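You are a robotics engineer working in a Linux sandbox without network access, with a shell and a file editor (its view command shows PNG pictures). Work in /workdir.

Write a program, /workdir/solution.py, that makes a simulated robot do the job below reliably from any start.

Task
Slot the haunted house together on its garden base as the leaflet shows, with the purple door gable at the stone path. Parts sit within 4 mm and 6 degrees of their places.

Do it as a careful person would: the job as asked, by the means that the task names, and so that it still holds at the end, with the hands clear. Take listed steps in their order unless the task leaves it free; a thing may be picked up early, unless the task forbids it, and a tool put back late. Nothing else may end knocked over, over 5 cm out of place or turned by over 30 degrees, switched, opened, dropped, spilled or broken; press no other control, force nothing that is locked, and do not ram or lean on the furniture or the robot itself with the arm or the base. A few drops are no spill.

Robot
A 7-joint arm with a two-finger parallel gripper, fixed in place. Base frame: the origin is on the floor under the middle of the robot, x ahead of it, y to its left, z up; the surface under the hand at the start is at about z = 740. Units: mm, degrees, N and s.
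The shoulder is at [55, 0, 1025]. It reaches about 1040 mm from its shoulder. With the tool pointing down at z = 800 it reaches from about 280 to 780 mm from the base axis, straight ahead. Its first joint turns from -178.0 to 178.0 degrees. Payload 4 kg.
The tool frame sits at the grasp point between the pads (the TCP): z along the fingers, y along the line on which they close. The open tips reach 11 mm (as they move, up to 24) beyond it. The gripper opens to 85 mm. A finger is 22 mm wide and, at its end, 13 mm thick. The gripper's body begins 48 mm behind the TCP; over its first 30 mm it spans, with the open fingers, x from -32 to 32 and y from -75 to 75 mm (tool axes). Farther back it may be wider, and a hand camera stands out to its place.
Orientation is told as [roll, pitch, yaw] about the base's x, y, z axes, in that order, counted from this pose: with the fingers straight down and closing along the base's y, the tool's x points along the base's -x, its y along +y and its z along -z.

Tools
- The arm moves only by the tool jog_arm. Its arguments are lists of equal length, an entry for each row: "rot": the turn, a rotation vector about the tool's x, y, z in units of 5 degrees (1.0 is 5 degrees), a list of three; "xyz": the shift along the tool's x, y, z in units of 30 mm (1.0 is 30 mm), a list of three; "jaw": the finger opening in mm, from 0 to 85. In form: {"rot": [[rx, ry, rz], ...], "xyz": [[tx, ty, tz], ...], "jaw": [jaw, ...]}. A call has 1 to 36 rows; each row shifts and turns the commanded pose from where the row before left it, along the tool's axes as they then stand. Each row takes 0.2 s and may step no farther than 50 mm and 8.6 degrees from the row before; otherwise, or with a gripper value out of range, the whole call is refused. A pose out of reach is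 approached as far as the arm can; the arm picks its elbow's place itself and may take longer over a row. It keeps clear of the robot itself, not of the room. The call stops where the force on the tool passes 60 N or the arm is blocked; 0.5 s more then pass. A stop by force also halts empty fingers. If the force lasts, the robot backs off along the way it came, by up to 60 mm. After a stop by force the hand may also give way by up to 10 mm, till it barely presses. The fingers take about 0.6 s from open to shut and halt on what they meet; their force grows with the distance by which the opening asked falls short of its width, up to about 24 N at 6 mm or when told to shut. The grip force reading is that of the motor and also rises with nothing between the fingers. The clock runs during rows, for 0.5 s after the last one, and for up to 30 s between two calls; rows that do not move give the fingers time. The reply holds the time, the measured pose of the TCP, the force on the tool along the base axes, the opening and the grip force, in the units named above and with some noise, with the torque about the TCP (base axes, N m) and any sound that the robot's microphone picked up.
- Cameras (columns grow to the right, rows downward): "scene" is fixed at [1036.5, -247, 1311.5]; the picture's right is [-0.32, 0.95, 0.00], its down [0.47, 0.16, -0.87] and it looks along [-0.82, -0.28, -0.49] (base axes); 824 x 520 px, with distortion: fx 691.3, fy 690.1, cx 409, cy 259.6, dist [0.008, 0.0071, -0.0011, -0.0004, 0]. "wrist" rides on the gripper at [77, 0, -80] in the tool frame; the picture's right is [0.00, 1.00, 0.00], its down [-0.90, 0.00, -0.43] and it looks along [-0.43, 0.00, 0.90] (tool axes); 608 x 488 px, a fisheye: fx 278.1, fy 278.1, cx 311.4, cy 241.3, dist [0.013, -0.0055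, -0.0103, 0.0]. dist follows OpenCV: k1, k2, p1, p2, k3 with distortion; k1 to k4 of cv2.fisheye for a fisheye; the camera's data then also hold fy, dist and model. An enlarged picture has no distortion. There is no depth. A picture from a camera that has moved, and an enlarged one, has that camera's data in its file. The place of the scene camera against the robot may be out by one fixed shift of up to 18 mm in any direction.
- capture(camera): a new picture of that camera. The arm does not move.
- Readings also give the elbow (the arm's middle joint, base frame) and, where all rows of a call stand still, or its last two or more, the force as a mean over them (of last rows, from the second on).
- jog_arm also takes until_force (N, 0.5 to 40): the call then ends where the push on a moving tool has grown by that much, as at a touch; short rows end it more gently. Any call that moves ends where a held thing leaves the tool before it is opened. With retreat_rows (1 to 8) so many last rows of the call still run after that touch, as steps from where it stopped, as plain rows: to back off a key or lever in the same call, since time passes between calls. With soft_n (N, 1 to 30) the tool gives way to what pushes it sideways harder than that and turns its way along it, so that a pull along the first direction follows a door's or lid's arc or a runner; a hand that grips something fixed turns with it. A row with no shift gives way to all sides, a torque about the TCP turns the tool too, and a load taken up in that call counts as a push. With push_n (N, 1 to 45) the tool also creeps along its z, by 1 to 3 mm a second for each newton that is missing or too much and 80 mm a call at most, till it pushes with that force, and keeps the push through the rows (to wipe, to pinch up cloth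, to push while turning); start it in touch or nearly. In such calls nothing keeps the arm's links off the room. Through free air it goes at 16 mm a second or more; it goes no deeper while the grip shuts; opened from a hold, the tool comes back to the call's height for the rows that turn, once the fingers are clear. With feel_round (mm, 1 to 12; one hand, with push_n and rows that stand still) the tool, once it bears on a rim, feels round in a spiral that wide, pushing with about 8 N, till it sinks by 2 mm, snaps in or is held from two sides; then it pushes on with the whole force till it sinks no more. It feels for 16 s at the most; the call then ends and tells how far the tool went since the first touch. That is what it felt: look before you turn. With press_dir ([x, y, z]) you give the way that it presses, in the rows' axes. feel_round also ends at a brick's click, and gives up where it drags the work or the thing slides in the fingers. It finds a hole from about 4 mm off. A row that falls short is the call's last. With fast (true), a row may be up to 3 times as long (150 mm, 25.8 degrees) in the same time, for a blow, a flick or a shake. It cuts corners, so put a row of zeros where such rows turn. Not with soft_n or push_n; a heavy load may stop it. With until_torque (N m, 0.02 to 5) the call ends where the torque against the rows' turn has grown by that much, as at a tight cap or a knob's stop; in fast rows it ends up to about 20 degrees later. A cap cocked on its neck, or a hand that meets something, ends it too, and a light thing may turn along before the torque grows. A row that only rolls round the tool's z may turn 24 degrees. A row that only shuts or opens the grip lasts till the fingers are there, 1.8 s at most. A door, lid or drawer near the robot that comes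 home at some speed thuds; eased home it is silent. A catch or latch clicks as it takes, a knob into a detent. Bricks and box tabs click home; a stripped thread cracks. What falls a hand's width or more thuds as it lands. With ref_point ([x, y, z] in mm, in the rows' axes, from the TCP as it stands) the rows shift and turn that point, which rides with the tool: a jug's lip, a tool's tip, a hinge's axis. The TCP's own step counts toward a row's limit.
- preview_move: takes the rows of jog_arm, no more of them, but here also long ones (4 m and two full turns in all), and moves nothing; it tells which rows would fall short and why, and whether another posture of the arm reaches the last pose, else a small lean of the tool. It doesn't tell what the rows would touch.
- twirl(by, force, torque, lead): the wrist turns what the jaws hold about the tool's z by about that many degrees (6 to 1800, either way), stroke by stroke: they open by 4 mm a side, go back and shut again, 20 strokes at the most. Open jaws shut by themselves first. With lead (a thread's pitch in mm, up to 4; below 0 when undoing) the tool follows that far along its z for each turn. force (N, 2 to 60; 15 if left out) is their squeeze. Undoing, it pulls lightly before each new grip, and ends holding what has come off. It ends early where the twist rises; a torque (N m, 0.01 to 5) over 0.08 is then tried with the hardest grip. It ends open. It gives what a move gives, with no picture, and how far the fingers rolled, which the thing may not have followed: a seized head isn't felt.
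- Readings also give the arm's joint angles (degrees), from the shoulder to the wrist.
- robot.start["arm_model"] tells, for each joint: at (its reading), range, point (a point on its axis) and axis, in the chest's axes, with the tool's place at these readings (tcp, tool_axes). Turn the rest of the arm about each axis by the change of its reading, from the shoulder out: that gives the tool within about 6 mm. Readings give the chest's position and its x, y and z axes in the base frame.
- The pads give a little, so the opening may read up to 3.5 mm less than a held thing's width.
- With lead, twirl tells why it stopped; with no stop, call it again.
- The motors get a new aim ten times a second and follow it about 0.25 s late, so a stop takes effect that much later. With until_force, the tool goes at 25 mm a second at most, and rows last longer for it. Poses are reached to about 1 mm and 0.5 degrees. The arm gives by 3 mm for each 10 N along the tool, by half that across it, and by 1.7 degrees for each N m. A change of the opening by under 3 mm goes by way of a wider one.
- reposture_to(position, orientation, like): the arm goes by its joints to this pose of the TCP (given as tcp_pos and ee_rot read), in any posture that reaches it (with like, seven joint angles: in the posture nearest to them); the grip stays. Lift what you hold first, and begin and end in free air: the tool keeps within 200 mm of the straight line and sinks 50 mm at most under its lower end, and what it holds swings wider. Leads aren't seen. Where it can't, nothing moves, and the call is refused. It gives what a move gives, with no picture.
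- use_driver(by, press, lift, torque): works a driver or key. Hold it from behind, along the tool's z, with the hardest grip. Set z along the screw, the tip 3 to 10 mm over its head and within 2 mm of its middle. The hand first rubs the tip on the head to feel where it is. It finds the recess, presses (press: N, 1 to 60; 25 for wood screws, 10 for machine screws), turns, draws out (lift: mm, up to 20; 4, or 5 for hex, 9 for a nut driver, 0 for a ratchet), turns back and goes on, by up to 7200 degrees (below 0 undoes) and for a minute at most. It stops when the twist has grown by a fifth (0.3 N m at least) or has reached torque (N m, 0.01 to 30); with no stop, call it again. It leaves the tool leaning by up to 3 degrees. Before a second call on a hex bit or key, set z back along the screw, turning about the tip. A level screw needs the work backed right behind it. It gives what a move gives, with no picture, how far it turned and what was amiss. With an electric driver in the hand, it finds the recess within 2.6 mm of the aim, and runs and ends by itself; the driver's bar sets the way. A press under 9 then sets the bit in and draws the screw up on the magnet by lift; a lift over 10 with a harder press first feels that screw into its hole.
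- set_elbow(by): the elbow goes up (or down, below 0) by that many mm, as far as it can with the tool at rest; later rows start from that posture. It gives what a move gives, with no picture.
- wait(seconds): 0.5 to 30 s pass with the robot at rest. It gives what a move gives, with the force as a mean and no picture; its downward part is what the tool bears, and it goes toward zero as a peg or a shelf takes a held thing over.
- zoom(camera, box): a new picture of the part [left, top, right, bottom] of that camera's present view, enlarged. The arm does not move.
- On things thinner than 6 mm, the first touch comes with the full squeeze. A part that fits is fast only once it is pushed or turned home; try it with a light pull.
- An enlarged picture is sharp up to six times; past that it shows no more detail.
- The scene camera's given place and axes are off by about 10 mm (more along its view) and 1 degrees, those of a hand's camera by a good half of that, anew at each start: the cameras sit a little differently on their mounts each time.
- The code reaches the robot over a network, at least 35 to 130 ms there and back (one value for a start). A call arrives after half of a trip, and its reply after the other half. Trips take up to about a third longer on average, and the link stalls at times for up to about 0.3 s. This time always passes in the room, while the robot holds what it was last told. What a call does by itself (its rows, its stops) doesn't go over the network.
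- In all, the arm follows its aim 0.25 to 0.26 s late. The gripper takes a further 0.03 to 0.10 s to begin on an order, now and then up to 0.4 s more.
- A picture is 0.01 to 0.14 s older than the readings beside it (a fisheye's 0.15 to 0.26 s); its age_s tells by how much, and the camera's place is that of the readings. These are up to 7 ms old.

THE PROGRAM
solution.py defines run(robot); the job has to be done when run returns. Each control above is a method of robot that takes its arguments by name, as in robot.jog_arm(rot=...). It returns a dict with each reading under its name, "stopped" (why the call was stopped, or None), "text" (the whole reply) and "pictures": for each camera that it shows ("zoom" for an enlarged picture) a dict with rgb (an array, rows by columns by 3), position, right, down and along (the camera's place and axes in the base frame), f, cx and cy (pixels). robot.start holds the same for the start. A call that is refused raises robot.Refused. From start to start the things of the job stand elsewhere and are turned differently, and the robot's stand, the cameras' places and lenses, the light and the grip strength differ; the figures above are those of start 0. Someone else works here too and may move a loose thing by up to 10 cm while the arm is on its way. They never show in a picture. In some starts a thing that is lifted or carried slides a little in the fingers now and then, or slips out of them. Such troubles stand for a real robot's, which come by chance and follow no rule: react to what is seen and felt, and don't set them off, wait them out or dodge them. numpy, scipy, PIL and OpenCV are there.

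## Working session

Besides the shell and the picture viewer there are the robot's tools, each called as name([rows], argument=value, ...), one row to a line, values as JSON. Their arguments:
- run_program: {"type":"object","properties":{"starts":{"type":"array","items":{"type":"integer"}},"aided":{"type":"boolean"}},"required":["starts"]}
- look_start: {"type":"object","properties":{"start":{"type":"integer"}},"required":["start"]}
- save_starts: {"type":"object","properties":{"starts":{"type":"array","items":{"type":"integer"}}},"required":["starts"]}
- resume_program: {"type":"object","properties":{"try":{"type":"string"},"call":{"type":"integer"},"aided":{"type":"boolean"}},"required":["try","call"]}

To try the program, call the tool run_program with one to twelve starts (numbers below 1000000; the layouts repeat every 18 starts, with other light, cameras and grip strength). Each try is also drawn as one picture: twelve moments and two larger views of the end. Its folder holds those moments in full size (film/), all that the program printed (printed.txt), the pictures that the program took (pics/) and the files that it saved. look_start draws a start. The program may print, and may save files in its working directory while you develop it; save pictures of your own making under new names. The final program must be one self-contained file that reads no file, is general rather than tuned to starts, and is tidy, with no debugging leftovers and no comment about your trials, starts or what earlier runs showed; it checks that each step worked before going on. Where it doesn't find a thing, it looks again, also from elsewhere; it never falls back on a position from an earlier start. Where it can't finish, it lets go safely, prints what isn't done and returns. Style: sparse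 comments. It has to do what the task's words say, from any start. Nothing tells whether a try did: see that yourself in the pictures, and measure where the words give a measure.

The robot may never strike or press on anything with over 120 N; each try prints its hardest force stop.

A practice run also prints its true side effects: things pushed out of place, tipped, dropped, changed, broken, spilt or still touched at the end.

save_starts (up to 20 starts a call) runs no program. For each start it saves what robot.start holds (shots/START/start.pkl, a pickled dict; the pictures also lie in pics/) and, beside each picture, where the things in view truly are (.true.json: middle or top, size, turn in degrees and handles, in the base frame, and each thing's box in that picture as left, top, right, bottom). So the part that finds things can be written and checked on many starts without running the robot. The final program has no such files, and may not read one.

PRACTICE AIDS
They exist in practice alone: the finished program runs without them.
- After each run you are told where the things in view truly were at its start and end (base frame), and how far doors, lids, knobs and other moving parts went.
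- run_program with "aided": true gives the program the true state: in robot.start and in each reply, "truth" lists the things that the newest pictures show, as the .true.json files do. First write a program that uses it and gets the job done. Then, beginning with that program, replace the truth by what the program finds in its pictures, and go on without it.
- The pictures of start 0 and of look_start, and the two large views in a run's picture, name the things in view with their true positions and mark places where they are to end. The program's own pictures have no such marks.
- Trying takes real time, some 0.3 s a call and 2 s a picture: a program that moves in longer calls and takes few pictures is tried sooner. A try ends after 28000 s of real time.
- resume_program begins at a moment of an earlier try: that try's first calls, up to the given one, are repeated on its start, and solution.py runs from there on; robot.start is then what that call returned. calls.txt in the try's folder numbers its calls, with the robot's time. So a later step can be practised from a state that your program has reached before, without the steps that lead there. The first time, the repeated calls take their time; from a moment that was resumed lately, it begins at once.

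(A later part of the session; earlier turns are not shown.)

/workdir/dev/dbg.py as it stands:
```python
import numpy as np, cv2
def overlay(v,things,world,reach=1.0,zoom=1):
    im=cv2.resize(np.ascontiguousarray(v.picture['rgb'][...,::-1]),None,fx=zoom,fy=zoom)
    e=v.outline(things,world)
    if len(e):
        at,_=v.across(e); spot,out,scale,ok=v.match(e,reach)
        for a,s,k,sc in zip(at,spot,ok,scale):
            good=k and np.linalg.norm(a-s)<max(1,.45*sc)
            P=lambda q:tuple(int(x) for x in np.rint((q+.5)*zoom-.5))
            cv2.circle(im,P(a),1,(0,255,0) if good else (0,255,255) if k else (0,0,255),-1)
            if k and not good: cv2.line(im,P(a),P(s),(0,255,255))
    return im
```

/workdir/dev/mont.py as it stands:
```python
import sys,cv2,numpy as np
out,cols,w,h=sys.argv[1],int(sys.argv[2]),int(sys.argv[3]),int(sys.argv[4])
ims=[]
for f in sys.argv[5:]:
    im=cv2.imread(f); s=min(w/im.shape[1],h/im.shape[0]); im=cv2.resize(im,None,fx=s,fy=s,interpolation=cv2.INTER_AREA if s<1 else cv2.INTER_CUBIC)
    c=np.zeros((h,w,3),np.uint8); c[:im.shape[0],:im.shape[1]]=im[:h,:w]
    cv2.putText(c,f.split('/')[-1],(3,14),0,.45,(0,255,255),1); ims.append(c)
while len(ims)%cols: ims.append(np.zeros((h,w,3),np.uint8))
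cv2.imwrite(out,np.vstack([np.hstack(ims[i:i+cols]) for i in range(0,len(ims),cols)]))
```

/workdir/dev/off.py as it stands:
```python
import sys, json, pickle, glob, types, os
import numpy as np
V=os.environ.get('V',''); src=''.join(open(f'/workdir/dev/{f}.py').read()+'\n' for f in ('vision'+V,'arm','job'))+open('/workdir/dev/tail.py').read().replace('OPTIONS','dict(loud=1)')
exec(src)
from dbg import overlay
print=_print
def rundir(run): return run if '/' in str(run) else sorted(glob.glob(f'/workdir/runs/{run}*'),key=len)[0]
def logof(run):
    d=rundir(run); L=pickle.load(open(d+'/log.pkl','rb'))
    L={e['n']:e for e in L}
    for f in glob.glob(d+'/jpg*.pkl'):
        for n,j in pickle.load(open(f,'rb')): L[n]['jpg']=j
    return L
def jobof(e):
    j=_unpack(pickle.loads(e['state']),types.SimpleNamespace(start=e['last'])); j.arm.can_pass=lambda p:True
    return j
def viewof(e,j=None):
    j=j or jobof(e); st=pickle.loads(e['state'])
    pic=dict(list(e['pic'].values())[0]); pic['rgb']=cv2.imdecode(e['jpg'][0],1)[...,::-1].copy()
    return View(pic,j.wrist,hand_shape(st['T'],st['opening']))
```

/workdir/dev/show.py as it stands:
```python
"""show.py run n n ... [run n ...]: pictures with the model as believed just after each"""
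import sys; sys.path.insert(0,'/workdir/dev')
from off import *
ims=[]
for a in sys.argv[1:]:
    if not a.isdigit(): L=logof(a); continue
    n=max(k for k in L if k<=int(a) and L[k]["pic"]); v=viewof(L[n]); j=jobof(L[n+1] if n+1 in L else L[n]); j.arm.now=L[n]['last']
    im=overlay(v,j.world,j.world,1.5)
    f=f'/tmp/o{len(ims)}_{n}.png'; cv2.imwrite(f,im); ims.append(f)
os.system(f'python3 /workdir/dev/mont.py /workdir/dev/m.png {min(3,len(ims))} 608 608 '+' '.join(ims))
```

run_program(starts=[212,213,214,215,216,217,218,219,220,221,226,227], aided=true)

```text
start 212: the program ran to its end; ended at 247 s after 118 calls; force stops 0; side effects: none; picture: runs/029_start212/film.png
truly, at the start (base frame, mm): garden base middle [321.0, -604.0, 748.0], turned 97.0 degrees; door gable middle [536.0, -565.0, 811.0], turned 172.0 degrees; window gable middle [119.0, -618.0, 811.0], turned 179.0 degrees; bare tree middle [120.0, -543.0, 796.0], turned 179.0 degrees; ghost middle [557.0, -416.0, 778.0], turned 172.0 degrees; house side middle [546.0, -491.0, 779.0], turned 172.0 degrees; house side middle [122.0, -468.0, 779.0], turned 179.0 degrees; house roof middle [364.0, -399.0, 789.0], turned -74.0 degrees; slotted block middle [546.0, -491.0, 748.0], turned 172.0 degrees; tea light middle [735.0, -400.0, 759.0], turned 0.0 degrees
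truly, at the end (base frame, mm): garden base middle [321.0, -604.0, 748.0], turned 97.0 degrees; door gable middle [344.0, -629.0, 811.0], turned 97.0 degrees; window gable middle [269.0, -639.0, 811.0], turned 97.0 degrees; bare tree middle [120.0, -542.0, 796.0], turned 179.0 degrees; ghost middle [557.0, -417.0, 778.0], turned 172.0 degrees; house side middle [538.0, -526.0, 758.0], turned 173.0 degrees; house side middle [122.0, -467.0, 779.0], turned 179.0 degrees; house roof middle [364.0, -399.0, 789.0], turned -74.0 degrees; slotted block middle [120.0, -542.0, 748.0], turned 179.0 degrees; slotted block middle [546.0, -491.0, 748.0], turned 172.0 degrees
[90 152s] Setback: the arm was stopped in row 11: the held thing left the tool; the commanded pose is now the measured one
[116 226s] Stopped: the side was not found again
[118 247s] Not in place: side, side, roof, ghost, tree
real 395 cpu 82

start 213: the program ran to its end; ended at 395 s after 216 calls; force stops 0; side effects: none; picture: runs/029_start213/film.png
truly, at the start (base frame, mm): garden base middle [262.0, -656.0, 748.0], turned -168.0 degrees; door gable middle [522.0, -638.0, 811.0], turned -161.0 degrees; window gable middle [50.0, -631.0, 811.0], turned 178.0 degrees; bare tree middle [53.0, -557.0, 796.0], turned 178.0 degrees; ghost middle [473.0, -496.0, 778.0], turned -161.0 degrees; house side middle [498.0, -567.0, 779.0], turned -161.0 degrees; house side middle [56.0, -482.0, 779.0], turned 178.0 degrees; house roof middle [242.0, -446.0, 789.0], turned -19.0 degrees; slotted block middle [53.0, -557.0, 748.0], turned 178.0 degrees; short leg middle [-254.0, -681.0, 775.0], turned 0.0 degrees; short leg middle [-254.0, -727.0, 775.0], turned 0.0 degrees
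truly, at the end (base frame, mm): garden base middle [257.0, -627.0, 748.0], turned -167.0 degrees; door gable middle [280.0, -601.0, 811.0], turned -167.0 degrees; window gable middle [298.0, -675.0, 811.0], turned -167.0 degrees; bare tree middle [198.0, -671.0, 796.0], turned -167.0 degrees; ghost middle [188.0, -594.0, 778.0], turned -167.0 degrees; house side middle [248.0, -647.0, 791.0], turned 103.0 degrees; house side middle [330.0, -628.0, 791.0], turned 103.0 degrees; house roof middle [289.0, -638.0, 860.0], turned 13.0 degrees; slotted block middle [53.0, -557.0, 748.0], turned 178.0 degrees; slotted block middle [482.0, -536.0, 748.0], turned -163.0 degrees
[216 395s] The house is together.
real 567 cpu 65

start 214: the program ran to its end; ended at 412 s after 230 calls; force stops 0; side effects: none; picture: runs/029_start214/film.png
truly, at the start (base frame, mm): garden base middle [266.0, -669.0, 748.0], turned -170.0 degrees; door gable middle [459.0, -625.0, 811.0], turned 159.0 degrees; window gable middle [52.0, -687.0, 811.0], turned 180.0 degrees; bare tree middle [52.0, -612.0, 796.0], turned 180.0 degrees; ghost middle [512.0, -484.0, 778.0], turned 159.0 degrees; house side middle [485.0, -555.0, 779.0], turned 159.0 degrees; house side middle [52.0, -537.0, 779.0], turned 180.0 degrees; house roof middle [296.0, -475.0, 789.0], turned -164.0 degrees; slotted block middle [52.0, -612.0, 748.0], turned 180.0 degrees; short leg middle [-254.0, -681.0, 775.0], turned 0.0 degrees
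truly, at the end (base frame, mm): garden base middle [234.0, -630.0, 748.0], turned -165.0 degrees; door gable middle [255.0, -604.0, 811.0], turned -165.0 degrees; window gable middle [275.0, -677.0, 811.0], turned -165.0 degrees; bare tree middle [176.0, -677.0, 796.0], turned -165.0 degrees; ghost middle [163.0, -599.0, 778.0], turned -165.0 degrees; house side middle [306.0, -630.0, 791.0], turned 105.0 degrees; house side middle [225.0, -652.0, 791.0], turned -75.0 degrees; house roof middle [265.0, -641.0, 860.0], turned -165.0 degrees; slotted block middle [52.0, -611.0, 748.0], turned -180.0 degrees; slotted block middle [486.0, -552.0, 748.0], turned 159.0 degrees
[230 412s] The house is together.
real 582 cpu 64

start 215: the program ran to its end; ended at 369 s after 217 calls; force stops 0; side effects: none; picture: runs/029_start215/film.png
truly, at the start (base frame, mm): garden base middle [204.0, -652.0, 748.0], turned 174.0 degrees; door gable middle [408.0, -631.0, 811.0], turned 161.0 degrees; window gable middle [19.0, -675.0, 811.0], turned -176.0 degrees; bare tree middle [14.0, -600.0, 796.0], turned -176.0 degrees; ghost middle [457.0, -490.0, 778.0], turned 161.0 degrees; house side middle [432.0, -560.0, 779.0], turned 161.0 degrees; house side middle [8.0, -525.0, 779.0], turned -176.0 degrees; house roof middle [243.0, -455.0, 789.0], turned -157.0 degrees; tea light middle [635.0, -450.0, 759.0], turned 0.0 degrees
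truly, at the end (base frame, mm): garden base middle [200.0, -641.0, 748.0], turned 172.0 degrees; door gable middle [230.0, -625.0, 811.0], turned 172.0 degrees; window gable middle [220.0, -700.0, 811.0], turned 172.0 degrees; bare tree middle [128.0, -661.0, 796.0], turned 172.0 degrees; ghost middle [147.0, -585.0, 778.0], turned 172.0 degrees; house side middle [184.0, -657.0, 791.0], turned 82.0 degrees; house side middle [267.0, -669.0, 791.0], turned -98.0 degrees; house roof middle [225.0, -663.0, 860.0], turned -8.0 degrees; slotted block middle [13.0, -597.0, 748.0], turned -176.0 degrees; slotted block middle [432.0, -560.0, 748.0], turned 161.0 degrees
[217 368s] The house is together.
real 575 cpu 64

start 216: the program ran to its end; ended at 470 s after 261 calls; force stops 0; side effects: none; picture: runs/029_start216/film.png
truly, at the start (base frame, mm): garden base middle [325.0, -487.0, 748.0], turned 175.0 degrees; door gable middle [584.0, -518.0, 811.0], turned -150.0 degrees; window gable middle [102.0, -631.0, 811.0], turned 170.0 degrees; bare tree middle [115.0, -558.0, 796.0], turned 170.0 degrees; ghost middle [509.0, -389.0, 778.0], turned -150.0 degrees; house side middle [547.0, -454.0, 779.0], turned -150.0 degrees; house side middle [128.0, -484.0, 779.0], turned 170.0 degrees; house roof middle [334.0, -332.0, 789.0], turned 178.0 degrees; slotted block middle [547.0, -454.0, 748.0], turned -150.0 degrees
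truly, at the end (base frame, mm): garden base middle [328.0, -487.0, 748.0], turned 175.0 degrees; door gable middle [358.0, -469.0, 811.0], turned 175.0 degrees; window gable middle [351.0, -545.0, 811.0], turned 175.0 degrees; bare tree middle [258.0, -512.0, 796.0], turned 175.0 degrees; ghost middle [272.0, -434.0, 778.0], turned 175.0 degrees; house side middle [397.0, -511.0, 791.0], turned 85.0 degrees; house side middle [313.0, -504.0, 791.0], turned 85.0 degrees; house roof middle [355.0, -507.0, 860.0], turned 175.0 degrees; slotted block middle [115.0, -558.0, 748.0], turned 170.0 degrees; slotted block middle [546.0, -453.0, 748.0], turned -150.0 degrees
[184 293s] Setback: the arm was stopped in row 1: the held thing left the tool; the commanded pose is now the measured one
[212 372s] Setback: the arm was stopped in row 20: the held thing left the tool; the commanded pose is now the measured one
[261 470s] The house is together.
real 699 cpu 118

start 217: the program ran to its end; ended at 367 s after 206 calls; force stops 0; side effects: none; picture: runs/029_start217/film.png
truly, at the start (base frame, mm): garden base middle [378.0, -553.0, 748.0], turned 79.0 degrees; door gable middle [588.0, -523.0, 811.0], turned -179.0 degrees; window gable middle [164.0, -615.0, 811.0], turned 164.0 degrees; bare tree middle [185.0, -542.0, 796.0], turned 164.0 degrees; ghost middle [584.0, -373.0, 778.0], turned -179.0 degrees; house side middle [586.0, -448.0, 779.0], turned -179.0 degrees; house side middle [205.0, -470.0, 779.0], turned 164.0 degrees; house roof middle [289.0, -323.0, 789.0], turned -9.0 degrees; slotted block middle [185.0, -542.0, 748.0], turned 164.0 degrees
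truly, at the end (base frame, mm): garden base middle [377.0, -553.0, 748.0], turned 80.0 degrees; door gable middle [392.0, -584.0, 811.0], turned 79.0 degrees; window gable middle [317.0, -571.0, 811.0], turned 79.0 degrees; bare tree middle [360.0, -480.0, 796.0], turned 79.0 degrees; ghost middle [436.0, -502.0, 778.0], turned 79.0 degrees; house side middle [362.0, -536.0, 791.0], turned 169.0 degrees; house side middle [346.0, -619.0, 791.0], turned 170.0 degrees; house roof middle [354.0, -577.0, 860.0], turned -100.0 degrees; slotted block middle [185.0, -541.0, 748.0], turned 164.0 degrees; slotted block middle [587.0, -445.0, 748.0], turned -178.0 degrees
[206 367s] The house is together.
real 543 cpu 59

start 218: the program ran to its end; ended at 631 s after 323 calls; force stops 0; side effects: none; picture: runs/029_start218/film.png
truly, at the start (base frame, mm): garden base middle [276.0, -571.0, 748.0], turned 5.0 degrees; door gable middle [480.0, -515.0, 811.0], turned 166.0 degrees; window gable middle [64.0, -661.0, 811.0], turned -176.0 degrees; bare tree middle [59.0, -587.0, 796.0], turned -176.0 degrees; ghost middle [515.0, -369.0, 778.0], turned 166.0 degrees; house side middle [498.0, -442.0, 779.0], turned 166.0 degrees; house side middle [53.0, -512.0, 779.0], turned -176.0 degrees; house roof middle [220.0, -356.0, 789.0], turned 117.0 degrees; slotted block middle [59.0, -587.0, 748.0], turned -176.0 degrees; slotted block middle [498.0, -442.0, 748.0], turned 166.0 degrees
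truly, at the end (base frame, mm): garden base middle [276.0, -571.0, 748.0], turned 6.0 degrees; door gable middle [251.0, -594.0, 811.0], turned 6.0 degrees; window gable middle [243.0, -518.0, 811.0], turned 6.0 degrees; bare tree middle [341.0, -535.0, 796.0], turned 6.0 degrees; ghost middle [341.0, -613.0, 778.0], turned 6.0 degrees; house side middle [205.0, -561.0, 791.0], turned 96.0 degrees; house side middle [289.0, -552.0, 791.0], turned -84.0 degrees; house roof middle [247.0, -556.0, 860.0], turned -174.0 degrees; slotted block middle [59.0, -587.0, 748.0], turned -175.0 degrees; slotted block middle [499.0, -441.0, 748.0], turned 167.0 degrees; leaflet middle [250.0, -833.0, 873.0], turned -179.0 degrees
[105 188s] Setback: the side slid in the fingers
[174 295s] Setback: the arm was stopped in row 9: the held thing left the tool; the commanded pose is now the measured one
[206 354s] Setback: the arm was stopped in row 17: the held thing left the tool; the commanded pose is now the measured one
[323 631s] The house is together.
real 874 cpu 176

start 219: the program ran to its end; ended at 344 s after 204 calls; force stops 0; side effects: none; picture: runs/029_start219/film.png
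truly, at the start (base frame, mm): garden base middle [368.0, -567.0, 748.0], turned -178.0 degrees; door gable middle [568.0, -529.0, 811.0], turned -179.0 degrees; window gable middle [156.0, -523.0, 811.0], turned 179.0 degrees; bare tree middle [157.0, -448.0, 796.0], turned 179.0 degrees; ghost middle [565.0, -379.0, 778.0], turned -179.0 degrees; house side middle [566.0, -454.0, 779.0], turned -179.0 degrees; house side middle [158.0, -373.0, 779.0], turned 179.0 degrees; house roof middle [404.0, -391.0, 789.0], turned -26.0 degrees; slotted block middle [157.0, -448.0, 748.0], turned 179.0 degrees; short leg middle [-154.0, -581.0, 775.0], turned 0.0 degrees; short leg middle [-154.0, -627.0, 775.0], turned 0.0 degrees; long leg middle [-146.0, -673.0, 777.0], turned 0.0 degrees; leg block middle [-150.0, -650.0, 751.0], turned 180.0 degrees; long leg middle [-146.0, -719.0, 777.0], turned 0.0 degrees
truly, at the end (base frame, mm): garden base middle [366.0, -566.0, 748.0], turned -178.0 degrees; door gable middle [393.0, -546.0, 811.0], turned -178.0 degrees; window gable middle [396.0, -621.0, 811.0], turned -178.0 degrees; bare tree middle [299.0, -599.0, 796.0], turned -178.0 degrees; ghost middle [304.0, -521.0, 778.0], turned -178.0 degrees; house side middle [352.0, -585.0, 791.0], turned 92.0 degrees; house side middle [436.0, -582.0, 791.0], turned 92.0 degrees; house roof middle [395.0, -583.0, 860.0], turned 2.0 degrees; slotted block middle [157.0, -448.0, 748.0], turned 179.0 degrees; slotted block middle [566.0, -454.0, 748.0], turned -179.0 degrees; leaflet middle [338.0, -833.0, 873.0], turned 167.0 degrees
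[204 344s] The house is together.
real 527 cpu 60

start 220: the program ran to its end; ended at 407 s after 238 calls; force stops 0; side effects: none; picture: runs/029_start220/film.png
truly, at the start (base frame, mm): garden base middle [219.0, -609.0, 748.0], turned -172.0 degrees; door gable middle [441.0, -598.0, 811.0], turned -172.0 degrees; window gable middle [14.0, -714.0, 811.0], turned 177.0 degrees; bare tree middle [18.0, -639.0, 796.0], turned 177.0 degrees; ghost middle [421.0, -449.0, 778.0], turned -172.0 degrees; house side middle [431.0, -523.0, 779.0], turned -172.0 degrees; house side middle [22.0, -565.0, 779.0], turned 177.0 degrees; house roof middle [237.0, -435.0, 789.0], turned 18.0 degrees; slotted block middle [18.0, -639.0, 748.0], turned 177.0 degrees
truly, at the end (base frame, mm): garden base middle [220.0, -608.0, 748.0], turned -172.0 degrees; door gable middle [244.0, -584.0, 811.0], turned -172.0 degrees; window gable middle [255.0, -660.0, 811.0], turned -172.0 degrees; bare tree middle [156.0, -648.0, 796.0], turned -172.0 degrees; ghost middle [153.0, -569.0, 778.0], turned -172.0 degrees; house side middle [208.0, -628.0, 791.0], turned 98.0 degrees; house side middle [291.0, -616.0, 791.0], turned -82.0 degrees; house roof middle [250.0, -623.0, 860.0], turned 8.0 degrees; slotted block middle [18.0, -637.0, 748.0], turned 177.0 degrees; slotted block middle [431.0, -524.0, 748.0], turned -172.0 degrees
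[238 407s] The house is together.
real 607 cpu 73

start 221: the program ran to its end; ended at 413 s after 247 calls; force stops 0; side effects: none; picture: runs/029_start221/film.png
truly, at the start (base frame, mm): garden base middle [221.0, -617.0, 748.0], turned -175.0 degrees; door gable middle [420.0, -647.0, 811.0], turned 160.0 degrees; window gable middle [16.0, -671.0, 811.0], turned -176.0 degrees; bare tree middle [11.0, -597.0, 796.0], turned -176.0 degrees; ghost middle [471.0, -506.0, 778.0], turned 160.0 degrees; house side middle [445.0, -576.0, 779.0], turned 160.0 degrees; house side middle [6.0, -522.0, 779.0], turned -176.0 degrees; house roof middle [174.0, -435.0, 789.0], turned -119.0 degrees; slotted block middle [11.0, -597.0, 748.0], turned -176.0 degrees; short leg middle [-304.0, -681.0, 775.0], turned 0.0 degrees
truly, at the end (base frame, mm): garden base middle [221.0, -616.0, 748.0], turned -175.0 degrees; door gable middle [247.0, -594.0, 811.0], turned -175.0 degrees; window gable middle [255.0, -669.0, 811.0], turned -175.0 degrees; bare tree middle [156.0, -653.0, 796.0], turned -175.0 degrees; ghost middle [157.0, -574.0, 778.0], turned -175.0 degrees; house side middle [209.0, -635.0, 791.0], turned 95.0 degrees; house side middle [293.0, -628.0, 791.0], turned -85.0 degrees; house roof middle [251.0, -631.0, 860.0], turned 6.0 degrees; slotted block middle [11.0, -594.0, 748.0], turned -176.0 degrees; slotted block middle [446.0, -575.0, 748.0], turned 160.0 degrees
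[108 181s] Setback: the side slid in the fingers
[123 202s] Setback: the side slid in the fingers
[247 413s] The house is together.
real 614 cpu 68

start 226: the program ran to its end; ended at 372 s after 205 calls; force stops 0; side effects: none; picture: runs/029_start226/film.png
truly, at the start (base frame, mm): garden base middle [189.0, -659.0, 748.0], turned -91.0 degrees; door gable middle [375.0, -615.0, 811.0], turned 151.0 degrees; window gable middle [20.0, -620.0, 811.0], turned -177.0 degrees; bare tree middle [16.0, -545.0, 796.0], turned -177.0 degrees; ghost middle [447.0, -484.0, 778.0], turned 151.0 degrees; house side middle [411.0, -550.0, 779.0], turned 151.0 degrees; house side middle [12.0, -470.0, 779.0], turned -177.0 degrees; house roof middle [209.0, -436.0, 789.0], turned 11.0 degrees; tea light middle [635.0, -450.0, 759.0], turned 0.0 degrees; slotted block middle [411.0, -550.0, 748.0], turned 151.0 degrees; tea light middle [705.0, -450.0, 759.0], turned 0.0 degrees
truly, at the end (base frame, mm): garden base middle [189.0, -659.0, 748.0], turned -91.0 degrees; door gable middle [169.0, -630.0, 811.0], turned -91.0 degrees; window gable middle [245.0, -631.0, 811.0], turned -91.0 degrees; bare tree middle [218.0, -727.0, 796.0], turned -91.0 degrees; ghost middle [140.0, -718.0, 778.0], turned -91.0 degrees; house side middle [208.0, -589.0, 791.0], turned 180.0 degrees; house side middle [206.0, -673.0, 791.0], turned -1.0 degrees; house roof middle [207.0, -631.0, 860.0], turned -91.0 degrees; slotted block middle [16.0, -544.0, 748.0], turned -177.0 degrees; slotted block middle [412.0, -549.0, 748.0], turned 151.0 degrees
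[205 372s] The house is together.
real 536 cpu 60

start 227: the program ran to its end; ended at 386 s after 240 calls; force stops 0; side effects: none; picture: runs/029_start227/film.png
truly, at the start (base frame, mm): garden base middle [318.0, -609.0, 748.0], turned -169.0 degrees; door gable middle [510.0, -610.0, 811.0], turned 180.0 degrees; window gable middle [127.0, -556.0, 811.0], turned -173.0 degrees; bare tree middle [118.0, -482.0, 796.0], turned -173.0 degrees; ghost middle [510.0, -460.0, 778.0], turned 180.0 degrees; house side middle [510.0, -535.0, 779.0], turned 180.0 degrees; house side middle [109.0, -407.0, 779.0], turned -173.0 degrees; house roof middle [517.0, -359.0, 789.0], turned -6.0 degrees; slotted block middle [118.0, -482.0, 748.0], turned -173.0 degrees
truly, at the end (base frame, mm): garden base middle [318.0, -608.0, 748.0], turned -169.0 degrees; door gable middle [342.0, -583.0, 811.0], turned -169.0 degrees; window gable middle [356.0, -659.0, 811.0], turned -169.0 degrees; bare tree middle [257.0, -650.0, 796.0], turned -169.0 degrees; ghost middle [250.0, -572.0, 778.0], turned -169.0 degrees; house side middle [390.0, -613.0, 791.0], turned 101.0 degrees; house side middle [308.0, -629.0, 791.0], turned -79.0 degrees; house roof middle [349.0, -622.0, 860.0], turned 11.0 degrees; slotted block middle [118.0, -482.0, 748.0], turned -173.0 degrees; slotted block middle [510.0, -536.0, 748.0], turned 180.0 degrees
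[240 386s] The house is together.
real 618 cpu 76
```

```bash
cd /workdir; awk '/plan side/{p=1} p' runs/029_start212/dbg.txt | cut -c1-220; OMP_NUM_THREADS=1 python3 dev/show.py 029_start212 94 96 98 100 102 104
```

```text
[78 131s] plan side cost 8 stage 1>0 on base way 0 4 at [ 0. 66.] tilt 0 0 stretch 481 649 twist 81 75
[78 131s] plan side cost 6 stage 1>0 on base way 0 4 at [ 0. 66.] tilt 0 0 stretch 698 649 twist 37 75
[80 136s]   relocate rack 0.87 [ 0.01 -0.16  0.    0.    0.   -0.04]
[82 140s]   relocate rack 0.86 [-0.46  0.18  0.    0.    0.    0.03]
[85 145s]   at grip False [-0.24  0.3   0.66 -0.    0.1   0.11] [0.3, 0.1, 1.1]
[86 146s]   grip 3.9 22.7 [-0.8, 0.0, 0.3]
[87 146s]   hold 0.87 [0.35 0.87] [ 0.28  0.05  0.01 -0.09  0.07 -0.03]
[87 146s]      truth: est-true [0.1 0.1 0.1] tilt est/true 0.1 0 
[89 148s]   hold 0.93 [0.35 0.92 0.93 0.93 0.93 0.6  0.52 0.48 0.43 0.4  0.39] [ 0.05  0.38 -0.06  0.   -0.02 -0.25]
[89 148s]      truth: est-true [0.6 0.2 0.5] tilt est/true 0.0 0 
[90 152s]     !! stopped in row 11: the held thing left the tool; the commanded pose is now the measured one
[90 152s]     !! 90 heard: thud
[90 152s] Setback: the arm was stopped in row 11: the held thing left the tool; the commanded pose is now the measured one
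[100 166s] hunt side 0.17+-0.24 0.13+-0.26 0.14+-0.26 0.17+-0.26 0.11+-0.27 0.12+-0.27 0.14+-0.27 0.13+-0.28 0.11+-0.24 0.11+-0.24 0.09+-0.24 0.09+-0.24 0.25+-0.24
[108 194s] hunt side 0.12+-0.06 0.09+-0.06 0.12+-0.08 0.00+-0.08 0.14+-0.08 0.15+-0.09 0.18+-0.09 0.16+-0.09 0.09+-0.06 0.08+-0.06 0.06+-0.06 0.06+-0.06 0.23+-0.06
[116 226s] hunt side 0.14+-0.01 0.00+-0.01 0.10+-0.01 0.00+-0.02 0.00+-0.02 0.00+-0.02 0.13+-0.02 0.00+-0.03 0.13+-0.01 0.13+-0.01 0.00+-0.01 0.00+-0.01 0.24+-0.01
[116 226s] Stopped: the side was not found again
[118 247s] Not in place: side, side, roof, ghost, tree
```

View /workdir/dev/m.png

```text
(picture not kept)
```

```bash
cd /workdir; sed -n 330,632p dev/vision.py
```

```text
            k1, k2 = pic['dist'][:2]
            xy = xy * (1 + k1 * np.minimum(r2, 1) + k2 * np.minimum(r2, 1) ** 2)
        return xy * (pic['f'], pic.get('fy', pic['f'])) + (pic['cx'], pic['cy'])

    def shows(self, uv, border=1):
        return ((uv > border) & (uv < self.size - 1 - border)).all(-1)

    def sample(self, uv, blur=0):
        rgb = cv2.GaussianBlur(self.rgb, (0, 0), blur) if blur else self.rgb
        return np.stack([map_coordinates(rgb[..., c], [uv[..., 1], uv[..., 0]], order=1, mode='nearest')
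                         for c in range(3)], -1)

    def unlike(self, rgb, colour):
        dull, bright = np.moveaxis(TINTS[colour], -2, 0)
        off, span = (tint(rgb) - self.camera.cast - dull) / SPREAD, (bright - dull) / SPREAD
        shade = ((off * span).sum(-1) / ((span ** 2).sum(-1) + 1e-6)).clip(0, 1)
        return ((off - shade[..., None] * span) ** 2).sum(-1)

    def covered(self, things):
        """The pixels that show the hand or these things."""
        mask = np.zeros(self.rgb.shape[:2], np.uint8)
        for prism, T in self.blockers + [(p, thing.T) for thing in things for p in thing.prisms]:
            uv = self.project(carry(T, prism.skin()))
            mask[tuple(uv[self.shows(uv)].astype(int).T[::-1])] = 1
        return cv2.morphologyEx(mask, cv2.MORPH_CLOSE, np.ones((9, 9))) > 0

    def clear(self, points, world):
        """Which points nothing hides."""
        free = np.ones(len(points), bool)
        for prism, T in self.blockers + [(p, thing.T) for thing in world for p in thing.prisms]:
            free[free] = ~prism.hides(T, points[free], self.T[:3, 3])
        return free

    def outline(self, things, world):
        """The edge samples of these things that ought to show."""
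        e = np.vstack([placed(thing.T, prism.edges) for thing in things for prism in thing.prisms])
        sight = self.T[:3, 3] - e[:, :3]
        e = e[((sight * e[:, 9:12]).sum(1) > 0.03 * norm(sight)) & self.shows(self.project(e[:, :3]), 6)]
        at, across = self.across(e)
        breadth = -((self.project(e[:, :3] + e[:, 6:9] * e[:, 13:]) - at) * across).sum(1)
        e = e[breadth > 4]
        return e[self.clear(e[:, :3] + 0.05 * e[:, 9:12] + 0.3 * e[:, 6:9], world)]

    def across(self, edges):
        """Where edge samples fall in the picture, and the way out of their surfaces."""
        at = self.project(edges[:, :3])
        along = self.project(edges[:, :3] + 0.5 * edges[:, 3:6]) - at
        out = np.c_[along[:, 1], -along[:, 0]] / (norm(along)[:, None] + 1e-9)
        inward = self.project(edges[:, :3] + 0.5 * edges[:, 6:9]) - at
        return at, out * -np.sign((out * inward).sum(1))[:, None]

    def profile(self, edges, at, out, span, step):
        """Along each sample's normal: the offsets (pixels) of steps out of its colour, and their worth."""
        n = int(span / step) + 5
        s = np.arange(-n, n + 1) * step
        rgb = self.sample(at[:, None] + s[None, :, None] * out[:, None], max(0.7, 0.6 * step))
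        slope = norm(rgb[:, 2:] - rgb[:, :-2])
        level = norm(rgb[:, 2:] + rgb[:, :-2]) / 2 + 25
        unlike = self.unlike(rgb, edges[:, 12].astype(int)[:, None])
        inner, outer = unlike[:, :-6], unlike[:, 6:]
        a, b, c = slope[:, 1:-3], slope[:, 2:-2], slope[:, 3:-1]
        contrast = b / level[:, 2:-2]
        worth = contrast / (contrast + 0.15) * np.exp(-inner / 8) * np.where(outer > inner + 1, 1, 0.5)
        worth *= (b >= a) & (b > c) & (contrast > 0.04)
        return s[3:-3] + step * np.clip((a - c) / np.minimum(2 * (a - 2 * b + c), -1e-6), -0.5, 0.5), worth

    def scale(self, edges):
        return self.picture['f'] / norm(edges[:, :3] - self.T[:3, 3])

    def match(self, edges, reach):
        """For each sample, where within reach (mm) its surface's colour ends."""
        (at, out), scale = self.across(edges), self.scale(edges)
        span = np.maximum(reach * scale, 1.5)[:, None]
        s, worth = self.profile(edges, at, out, span.max(), max(0.75, np.median(span) / 14))
        worth *= np.exp(-0.4 * (s / span) ** 2) * (abs(s) <= span + 0.4)
        best = np.arange(len(edges)), worth.argmax(1)
        return at + s[best][:, None] * out, out, scale, worth[best] > 0.1


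def family(thing, world):
    return [t for t in world if thing in (t, t.parent)]


def vote(views, thing, world, spread):
    """Shifts and turns a thing over the table, by up to spread, to where its edges have most support."""
    hinge, nudges = thing.hinge, np.diag([spread, spread, 0.6 * spread])
    line = np.linspace(-1, 1, 21)
    grid = np.stack(np.meshgrid(line, line, line), -1).reshape(-1, 3)
    support = -0.01 * norm(grid)
    for view in views:
        edges = view.outline(family(thing, world), world)
        if len(edges) < 12:
            continue
        at, out = view.across(edges)
        points = carry(inv(hinge), edges[:, :3])
        rates = np.array([((view.project(carry(hinge @ flat(x, y, 0, yaw), points)) - at) * out).sum(1) * 20
                          for x, y, yaw in nudges / 20])
        step = max(0.75, 0.3 * np.median(view.scale(edges)))
        _, worth = view.profile(edges, at, out, min(abs(rates).sum(0).max(), 150), step)
        width = np.maximum(0.04 * norm(rates.T) / step, 1)[:, None]
        worth = np.max([np.roll(worth, k, 1) * np.exp(-0.5 * (k / width) ** 2) for k in range(-6, 7)], 0)
        for row, rate in zip(worth, rates.T):
            support += np.interp(grid @ rate / step, np.arange(len(row)) - len(row) // 2, row, 0, 0)
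    x, y, yaw = grid[support.argmax()] @ nudges
    thing.put(hinge @ flat(x, y, 0, yaw) @ inv(hinge) @ thing.T, thing.parent)


def fit(views, thing, world, slack, reaches, hinge=None, with_mount=False):
    """Fits a thing's pose, and its parts with it, to the edges in these views.

    slack is how far it may be off along and about the axes of hinge. Returns the
    share of the edges that were found where the fit puts them.
    """
    group, hinge = family(thing, world), thing.hinge if hinge is None else hinge
    camera, first, first_mount = views[0].camera, inv(hinge) @ thing.T, views[0].camera.mount
    slack = np.r_[slack, [8, 8, 8, 1.5, 1.5, 1.5] if with_mount else np.zeros(6)]
    free, own = np.flatnonzero(slack), np.concatenate([prism.edges[:, 12] for prism in thing.prisms])
    x, share = np.zeros(12), 0.0
    for reach in reaches:
        sights, notes, total = [], [], 0.1
        for view in views:
            edges = view.outline(group, world)
            if len(edges):
                spot, out, scale, ok = view.match(edges, reach)
                # Edges that run one way in a picture count about as much as those that run the other way.
                upright, mine = abs(out[:, 0]) > abs(out[:, 1]), np.isin(edges[:, 12], own)
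                weight = np.where(mine, 1, 0.3)
                weight /= np.where(upright, weight[upright].sum(), weight[~upright].sum()) + 12
                total += weight.sum()
                sights.append((view, carry(inv(thing.T), edges[ok, :3]), spot[ok], out[ok]))
                notes += list(np.c_[scale, weight, np.where(mine, 0.1, PLAY)][ok])
        if len(notes) < 12:
            return 0.0
        scale, weight, play = np.transpose(notes)

        def misses(x):
            T, mount = hinge @ pose(x[:3], x[3:6]) @ first, first_mount @ pose(x[6:9], x[9:])
            return np.concatenate([((v.project(carry(T, p), v.given @ mount if with_mount else None) - spot)
                                    * out).sum(1) for v, p, spot, out in sights])

        for soft in (0.6, 0.3, 0.2, 0.15):
            miss = misses(x)
            J = np.stack([(misses(x + 0.01 * np.eye(12)[k]) - miss) / 0.01 for k in free], 1)
            width = np.maximum(np.maximum(soft * reach, play) * scale, 0.5)
            w = 30 * weight / (0.5 + (play * scale) ** 2) / (1 + (miss / width) ** 2) ** 2
            H = J.T @ (J * w[:, None]) + np.diag(slack[free] ** -2.0)
            x[free] -= np.linalg.solve(H, J.T @ (w * miss) + x[free] / slack[free] ** 2)
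        thing.put(hinge @ pose(x[:3], x[3:6]) @ first, thing.parent)
        camera.mount = first_mount @ pose(x[6:9], x[9:])
        share = weight[abs(misses(x)) < np.maximum(np.maximum(0.45, play) * scale, 1.0)].sum() / total
    return share


def patches(kind):
    """Rows of point and colour by which a thing is known from afar; colour -1 - c means anything but c."""
    def ring(a, b, z, colour):
        return [(*p, z, -1 - COLOUR[colour]) for t in np.linspace(-0.9, 0.9, 6)
                for p in ((a, t * b), (-a, t * b), (t * a, b), (t * a, -b))]

    if kind == 'base':
        rows = [(x, y, 0, COLOUR['green']) for x, y in grid(oblong(-97, 97, -72, 72), 24) if x > -10 or y > -15]
        rows += [(x, y, 0, COLOUR['pumpkin']) for x in (-80, -72, -64) for y in (-46, -53)]
        rows += [(x, y, 0, COLOUR['stone']) for x in (-32, -24) for y in (-28, -48, -68)]
        rows += ring(109, 84, 0, 'green')
    elif kind == 'rack':
        rows = [(x, y, 0, COLOUR['wood']) for x, y in grid(oblong(-59, 59, -93, 93), 26)] + ring(71, 105, 0, 'wood')
    elif kind == 'roof':
        rows = [(x, y, 70.7 - 1.09 * abs(x), COLOUR['slate']) for x, y in grid(oblong(-61, 61, -50, 50), 17)]
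        rows += [(0, 0, z, COLOUR['brick']) for z in (76, 82)]
        rows += [(x, y, max(2, 70.7 - 1.09 * abs(x)), c) for x, y, _, c in ring(71, 60, 0, 'slate')]
    else:
        outline, edges = SHAPES[kind][0].outline, SHAPES[kind][0].edges
        colour, step = edges[0, 12], np.sqrt(cv2.contourArea(outline.astype(np.float32)) / 26)
        prints = PRINTS.get(kind, [])
        rows = [(x, 0, z, colour) for x, z in grid(outline, step)
                if not any(abs(x - a) < w + 1 and abs(z - b) < h + 1 for _, a, b, w, h in prints)]
        rows += [(a + u * w, 0, b + v * h, COLOUR[ink]) for ink, a, b, w, h in prints
                 for u, v in oblong(-0.45, 0.45, -0.45, 0.45)]
        halo = (edges[:, :3] - 6 * edges[:, 6:9])[(edges[:, 12] == colour) & (edges[:, 1] > 0)]
        halo = halo[~within(outline, halo[:, ::2])]
        rows += [(x, 0, z, -1 - colour) for x, _, z in halo[::len(halo) // 20]]
    return np.array(rows, float)


def search(views, rows, centre, z, radius, turn, cell):
    """The level pose near centre at which these patches best match the pictures, and its score."""
    pad, n = int(150 / cell), int(radius / cell)
    line = np.arange(-n - pad, n + pad + 1) * cell
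    ground = np.stack(np.meshgrid(line + centre[0], line + centre[1], indexing='ij'), -1)
    keys = [(int(c), 8 * round(h / 8)) for h, c in rows[:, 2:]]
    spots, likeness, maps = {}, {}, {}
    for colour, h in set(keys):
        plain = max(colour, -1 - colour)
        if h not in spots:
            points = np.dstack([ground, np.full(ground.shape[:2], z + h)])
            spots[h] = [v.project(points).astype(np.float32) for v in views]
        if plain not in likeness:
            likeness[plain] = [cv2.GaussianBlur(np.exp(-v.unlike(v.rgb, plain) / 4), (0, 0), 1.2) for v in views]
        total = sum(cv2.remap(like, uv, None, cv2.INTER_LINEAR) for like, uv in zip(likeness[plain], spots[h]))
        seen = sum(v.shows(uv) for v, uv in zip(views, spots[h]))
        maps[colour, h] = (total / np.maximum(seen, 1) * (1 if colour >= 0 else -1)).astype(np.float32)
    best = (-np.inf, None)
    for yaw in range(-turn, turn, 6):
        score = np.zeros((2 * n + 1, 2 * n + 1), np.float32)
        for key, (i, j, _) in zip(keys, np.rint(carry(flat(0, 0, 0, yaw), rows[:, :3]) / cell).astype(int) + pad):
            score += maps[key][i:i + 2 * n + 1, j:j + 2 * n + 1]
        i, j = np.unravel_index(score.argmax(), score.shape)
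        if score[i, j] > best[0]:
            best = (score[i, j], flat(*ground[i + pad, j + pad], z, yaw))
    return best[1], best[0] / (rows[:, 3] >= 0).sum()


def tiles_of(kind):
    size = np.sqrt(cv2.contourArea(SHAPES[kind][0].outline.astype(np.float32)) / 30) if kind != 'roof' else 24
    rows = np.vstack([prism.tiles(size) for prism in SHAPES[kind]])
    rows[rows[:, 6] == COLOUR['rim'], 3:6] *= 2
    for ink, a, b, w, h in PRINTS.get(kind, []):
        rows = rows[(abs(rows[:, 0] - a) > w + 1) | (abs(rows[:, 2] - b) > h + 1)]
        rows = np.vstack([rows] + [(a + u * w, 2 * side, b + v * h, 0, side * 2 * w * h, 0, COLOUR[ink])
                                   for u, v in ((-0.4, -0.4), (0.4, 0.4)) for side in (-1, 1)])
    return rows


class Evidence:
    """A view made straight, holding for some colours the log odds that a pixel shows them rather than its surroundings."""

    def __init__(self, view, inks, known, centre, radius):
        self.eye, self.back = view.T[:3, 3].astype(np.float32), inv(view.T).astype(np.float32)
        distance = norm(centre - self.eye)
        self.f = float(min(view.picture['f'], 1.8 * distance))
        rays = np.dstack([*np.meshgrid(*[(np.arange(700) - 350) / self.f] * 2), np.ones((700, 700))])
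        uv = view.project(carry(view.T, rays)).astype(np.float32)
        rgb = cv2.GaussianBlur(view.rgb, (0, 0), 0.3 * view.picture['f'] / self.f)
        rgb, covered = (cv2.remap(layer, uv, None, cv2.INTER_LINEAR) for layer in (rgb, view.covered(known).astype(np.float32)))
        free = (1 - 0.8 * covered) * (rgb.max(-1) > 12)
        rays = rays @ view.T[:3, :3].T
        ground = self.eye + rays * (centre[2] - self.eye[2]) / np.minimum(rays[..., 2:], -1e-3)
        shades = tint(rgb) / SPREAD
        bins = tuple(np.moveaxis(((shades - shades.min((0, 1))) * 3).astype(int), -1, 0))
        counts = np.zeros([b.max() + 1 for b in bins])
        np.add.at(counts, bins, free * (0.05 + (norm(ground - centre) < max(radius, 120))))
        common = gaussian_filter(counts / counts.sum() * 27, (0.9, 0.9, 2.5), mode='constant')[bins] + 0.002
        sharp = (rgb.mean(-1) / 60).clip(0.7, 3)
        odds = [free * np.log(0.2 + 0.1 * sharp * np.exp(-sharp * view.unlike(rgb, ink)) / common).clip(None, 2.5) for ink in inks]
        self.layers = [np.array([cv2.GaussianBlur(layer.astype(np.float32), (0, 0), blur * self.f / distance) for layer in odds])
                       for blur in (2.0, 0.6)]

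    def at(self, points, inks, level):
        x, y, z = np.moveaxis(points @ self.back[:3, :3].T + self.back[:3, 3], -1, 0)
        scale = self.f / np.maximum(z, 1)
        u, v = ((w * scale + 350.5).clip(0, 699).astype(np.int32) for w in (x, y))
        return self.layers[level].take((inks * 700 + v) * 700 + u)


def hunt(views, kind, known, relief, centre, radius):
    """Scores and poses, turned any way, at which a thing explains the pictures and rests on something."""
    rows, random = tiles_of(kind).astype(np.float32), np.random.default_rng(0)
    inks, which = np.unique(rows[:, 6].astype(int), return_inverse=True)
    which = which.astype(np.int32)
    sights = [Evidence(view, inks, known, centre, radius) for view in views]
    middle, area = rows[:, :3].mean(0), norm(rows[:, 3:6]).sum() / 2 * len(views)
    crest, trough = cv2.dilate(relief.map, np.ones((7, 7))), cv2.erode(relief.map, np.ones((7, 7)))

    def score(turns, places, level):
        turns, places = turns.astype(np.float32), places.astype(np.float32)
        points, total = rows[:, :3] @ turns.swapaxes(1, 2) + places[:, None], 0
        for sight in sights:
            ray = ((sight.eye - places)[:, None] @ turns)[:, 0] - middle
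            total += ((ray / norm(ray)[:, None] @ rows[:, 3:6].T).clip(0) * sight.at(points, which, level)).sum(1)
        cells = relief.cells(points)
        afloat = (points[..., 2] - crest[cells]).min(1) - (14 if kind == 'roof' else 3)
        sunk = (trough[cells] - points[..., 2]).max(1) - 3
        away = norm((places + turns @ middle - centre)[:, :2]) / radius
        return total / area - 0.03 * (afloat.clip(0) + sunk.clip(0)) - 0.2 * away ** 4

    spots = centre + random.normal(0, radius / 2, (400000, 3))
    spots[:, 2] = relief.map[relief.cells(spots)] + random.exponential(25, len(spots))
    odds = np.array([sum(sight.at(spots, ink, 1) for sight in sights) for ink in range(len(inks))]).clip(0.01) ** 3
    odds *= np.sqrt(np.bincount(which, norm(rows[:, 3:6])))[:, None]
    ink, spot = np.divmod(random.choice(odds.size, 40000, p=odds.ravel() / odds.sum()), len(spots))
    anchors = ((which == ink[:, None]) + random.random((len(ink), len(rows)))).argmax(1)
    angles = random.uniform(-180, 180, (len(ink), 3))
    angles[::2, 1], angles[::4, 0] = random.choice([0, 90], len(ink) // 2), 0
    turns = Rotation.from_euler('yxz', angles, degrees=True).as_matrix()
    places = spots[spot] - (turns @ rows[anchors, :3, None])[..., 0]
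    for count, level, sizes in ((1000, 0, np.geomspace(9, 3, 70)), (300, 1, np.geomspace(5, 0.7, 220))):
        scores = score(turns, places, level)
        keep = scores.argsort()[-count:]
        turns, places, scores = turns[keep], places[keep], scores[keep]
        for size in sizes:
            tried = Rotation.from_rotvec(random.normal(0, 1.8 * size, (count, 3)), degrees=True).as_matrix() @ turns
            there = places + (turns - tried) @ middle + random.normal(0, 0.6 * size, places.shape)
            new = score(tried, there, level)
            better = new > scores
            turns[better], places[better], scores[better] = tried[better], there[better], new[better]
    found, marks = [], []
    for k in scores.argsort()[::-1]:
        T = pose(places[k], Rotation.from_matrix(turns[k]).as_rotvec(degrees=True))
        mark = carry(T, [middle, middle + (0, 0, 30)])
        if len(found) < 8 and all(norm(mark - other).max() > 12 for other in marks):
            found.append((scores[k], T))
            marks.append(mark)
    return found
```

```bash
cd /workdir; cat dev/off.py; cat dev/ev.py; cat dev/cases.py; head -5 runs/029_start212/dbg.txt; ls -la dev/cases.pkl
```

```text
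import sys, json, pickle, glob, types, os
import numpy as np
V=os.environ.get('V',''); src=''.join(open(f'/workdir/dev/{f}.py').read()+'\n' for f in ('vision'+V,'arm','job'))+open('/workdir/dev/tail.py').read().replace('OPTIONS','dict(loud=1)')
exec(src)
from dbg import overlay
print=_print
def rundir(run): return run if '/' in str(run) else sorted(glob.glob(f'/workdir/runs/{run}*'),key=len)[0]
def logof(run):
    d=rundir(run); L=pickle.load(open(d+'/log.pkl','rb'))
    L={e['n']:e for e in L}
    for f in glob.glob(d+'/jpg*.pkl'):
        for n,j in pickle.load(open(f,'rb')): L[n]['jpg']=j
    return L
def jobof(e):
    j=_unpack(pickle.loads(e['state']),types.SimpleNamespace(start=e['last'])); j.arm.can_pass=lambda p:True
    return j
def viewof(e,j=None):
    j=j or jobof(e); st=pickle.loads(e['state'])
    pic=dict(list(e['pic'].values())[0]); pic['rgb']=cv2.imdecode(e['jpg'][0],1)[...,::-1].copy()
    return View(pic,j.wrist,hand_shape(st['T'],st['opening']))
"""ev.py what run...: replays relocate / hold / check pictures offline"""
import sys,re; sys.path.insert(0,'/workdir/dev')
from off import *
import off
what=sys.argv[1]
def truth_of(e,name,at):
    ts=[t for t in e['truth'] if t['name']==name]
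    return min(ts,key=lambda t:norm(at-t['centre'])) if ts else None
NAME=dict(base='garden base',rack='slotted block',tree='bare tree',side='house side',roof='house roof')
off.print=lambda *a:None
for run in sys.argv[2:]:
    L=logof(run); rows=[]; first={}
    for line in open(rundir(run)+'/dbg.txt'):
        m=re.match(r'\[(\d+) \d+s\] +(relocate|hold|check) (\S+)',line)
        if not m or m[2]!=what: continue
        n=int(m[1]); e=L[n]; j=jobof(e); v=viewof(e,j); j.picture=lambda p=None:v
        if what=='relocate':
            c=[t for t in j.world if t.kind==m[3] and t.parent is None]
            eye=v.T; t=min(c,key=lambda t:norm(v.project(t.hinge[:3,3])-v.size/2))
            share=j.refine(t,[v],(5,)); mid=t.hinge[:3,3]-j.arm.offset
            tr=truth_of(e,NAME.get(t.kind,t.kind),mid)
            d=(mid-tr['centre']) if tr else np.zeros(3); dy=wrap(2*(bearing(t.T[:,0])-tr['yaw']))/2 if tr and 'yaw' in tr else 0
            rows.append((n,share,*d[:2],dy))
            if share<0.62 or norm(d[:2])>1.8 or abs(dy)>1.1: print(run,n,t.kind,f'{share:.2f}',d[:2].round(1),round(dy,1),'was',line.split(m[3])[1][:6])
        if what=='hold':
            p=j.held; moved='] [' in line and len(line.split('[')[2].split())>1
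            if moved and 'h' in first and j.grasp.way==FACES: j.first_hold=first['h']; p.local=first['l']
            j.measure_hold(moved)
            if not moved: first['h']=p.local
            first['l']=p.local
            mid=p.hinge[:3,3]-j.arm.offset; tr=truth_of(e,NAME.get(p.kind,p.kind),mid); d=(mid-tr['centre'])@p.T[:3,:3]
            rows.append((n,0,*d))
            if norm(d)>1.6: print(run,n,p.kind,moved,d.round(1))
    r=np.array(rows); print(run,len(r),'mean',r[:,1:].mean(0).round(2),'sd',r[:,1:].std(0).round(2))
"""collects the states after each first successful inspect that follows a drop"""
import sys,re; sys.path.insert(0,'/workdir/dev')
from off import *
out=[]
for d in sorted(glob.glob('/workdir/runs/0[12]*')):
    if not os.path.exists(d+'/dbg.txt') or d.split('/')[-1]<'015': continue
    txt=open(d+'/dbg.txt').read().split('\n')
    if not any('inspect' in l for l in txt): continue
    L={e['n']:e for e in pickle.load(open(d+'/log.pkl','rb'))}; fresh=False
    for k,line in enumerate(txt):
        if 'slipped' in line or 'left the tool' in line: fresh='nat' if 'left the tool' in line else 'sab'
        m=re.match(r'\[(\d+) \d+s\] inspect (\D+) (\S+)',line)
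        if m and fresh and float(m[3])>=.55 and int(m[1])+1 in L:
            n=int(m[1]); e=L[n+1]
            try: j=jobof(e)
            except Exception as x: print(d,n,x); continue
            out.append((d.split('/')[-1],n,m[2],fresh,{k:e[k] for k in('state','last')})); fresh=False
pickle.dump(out,open('/workdir/dev/cases.pkl','wb')); print(len(out))
[15 22s] calib 0.95 [ 321.68 -603.51  755.83    0.      0.     97.24] [ 6.25 -1.11 -0.22 -0.13  0.09  0.27] [ 0.93 -0.08 -0.23] [0.04 0.02 0.14]
[15 22s] find rack 0.55 0.81 [ 121.4 -542.7  755.8    0.     0.   178.9]
[15 22s] find rack 0.48 0.91 [ 547.1 -490.7  755.8    0.     0.   171.9]
[15 22s] find roof 0.64 0.89 [ 365.  -399.4  739.8    0.     0.   -74.2]
[15 22s] plan window gable cost 5 stage 1>0 on base way 0 4 at [ 0. 94.] tilt 0 0 stretch 635 685 twist 83 -11
-rw-r--r-- 1 agent agent 423174 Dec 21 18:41 dev/cases.pkl
```

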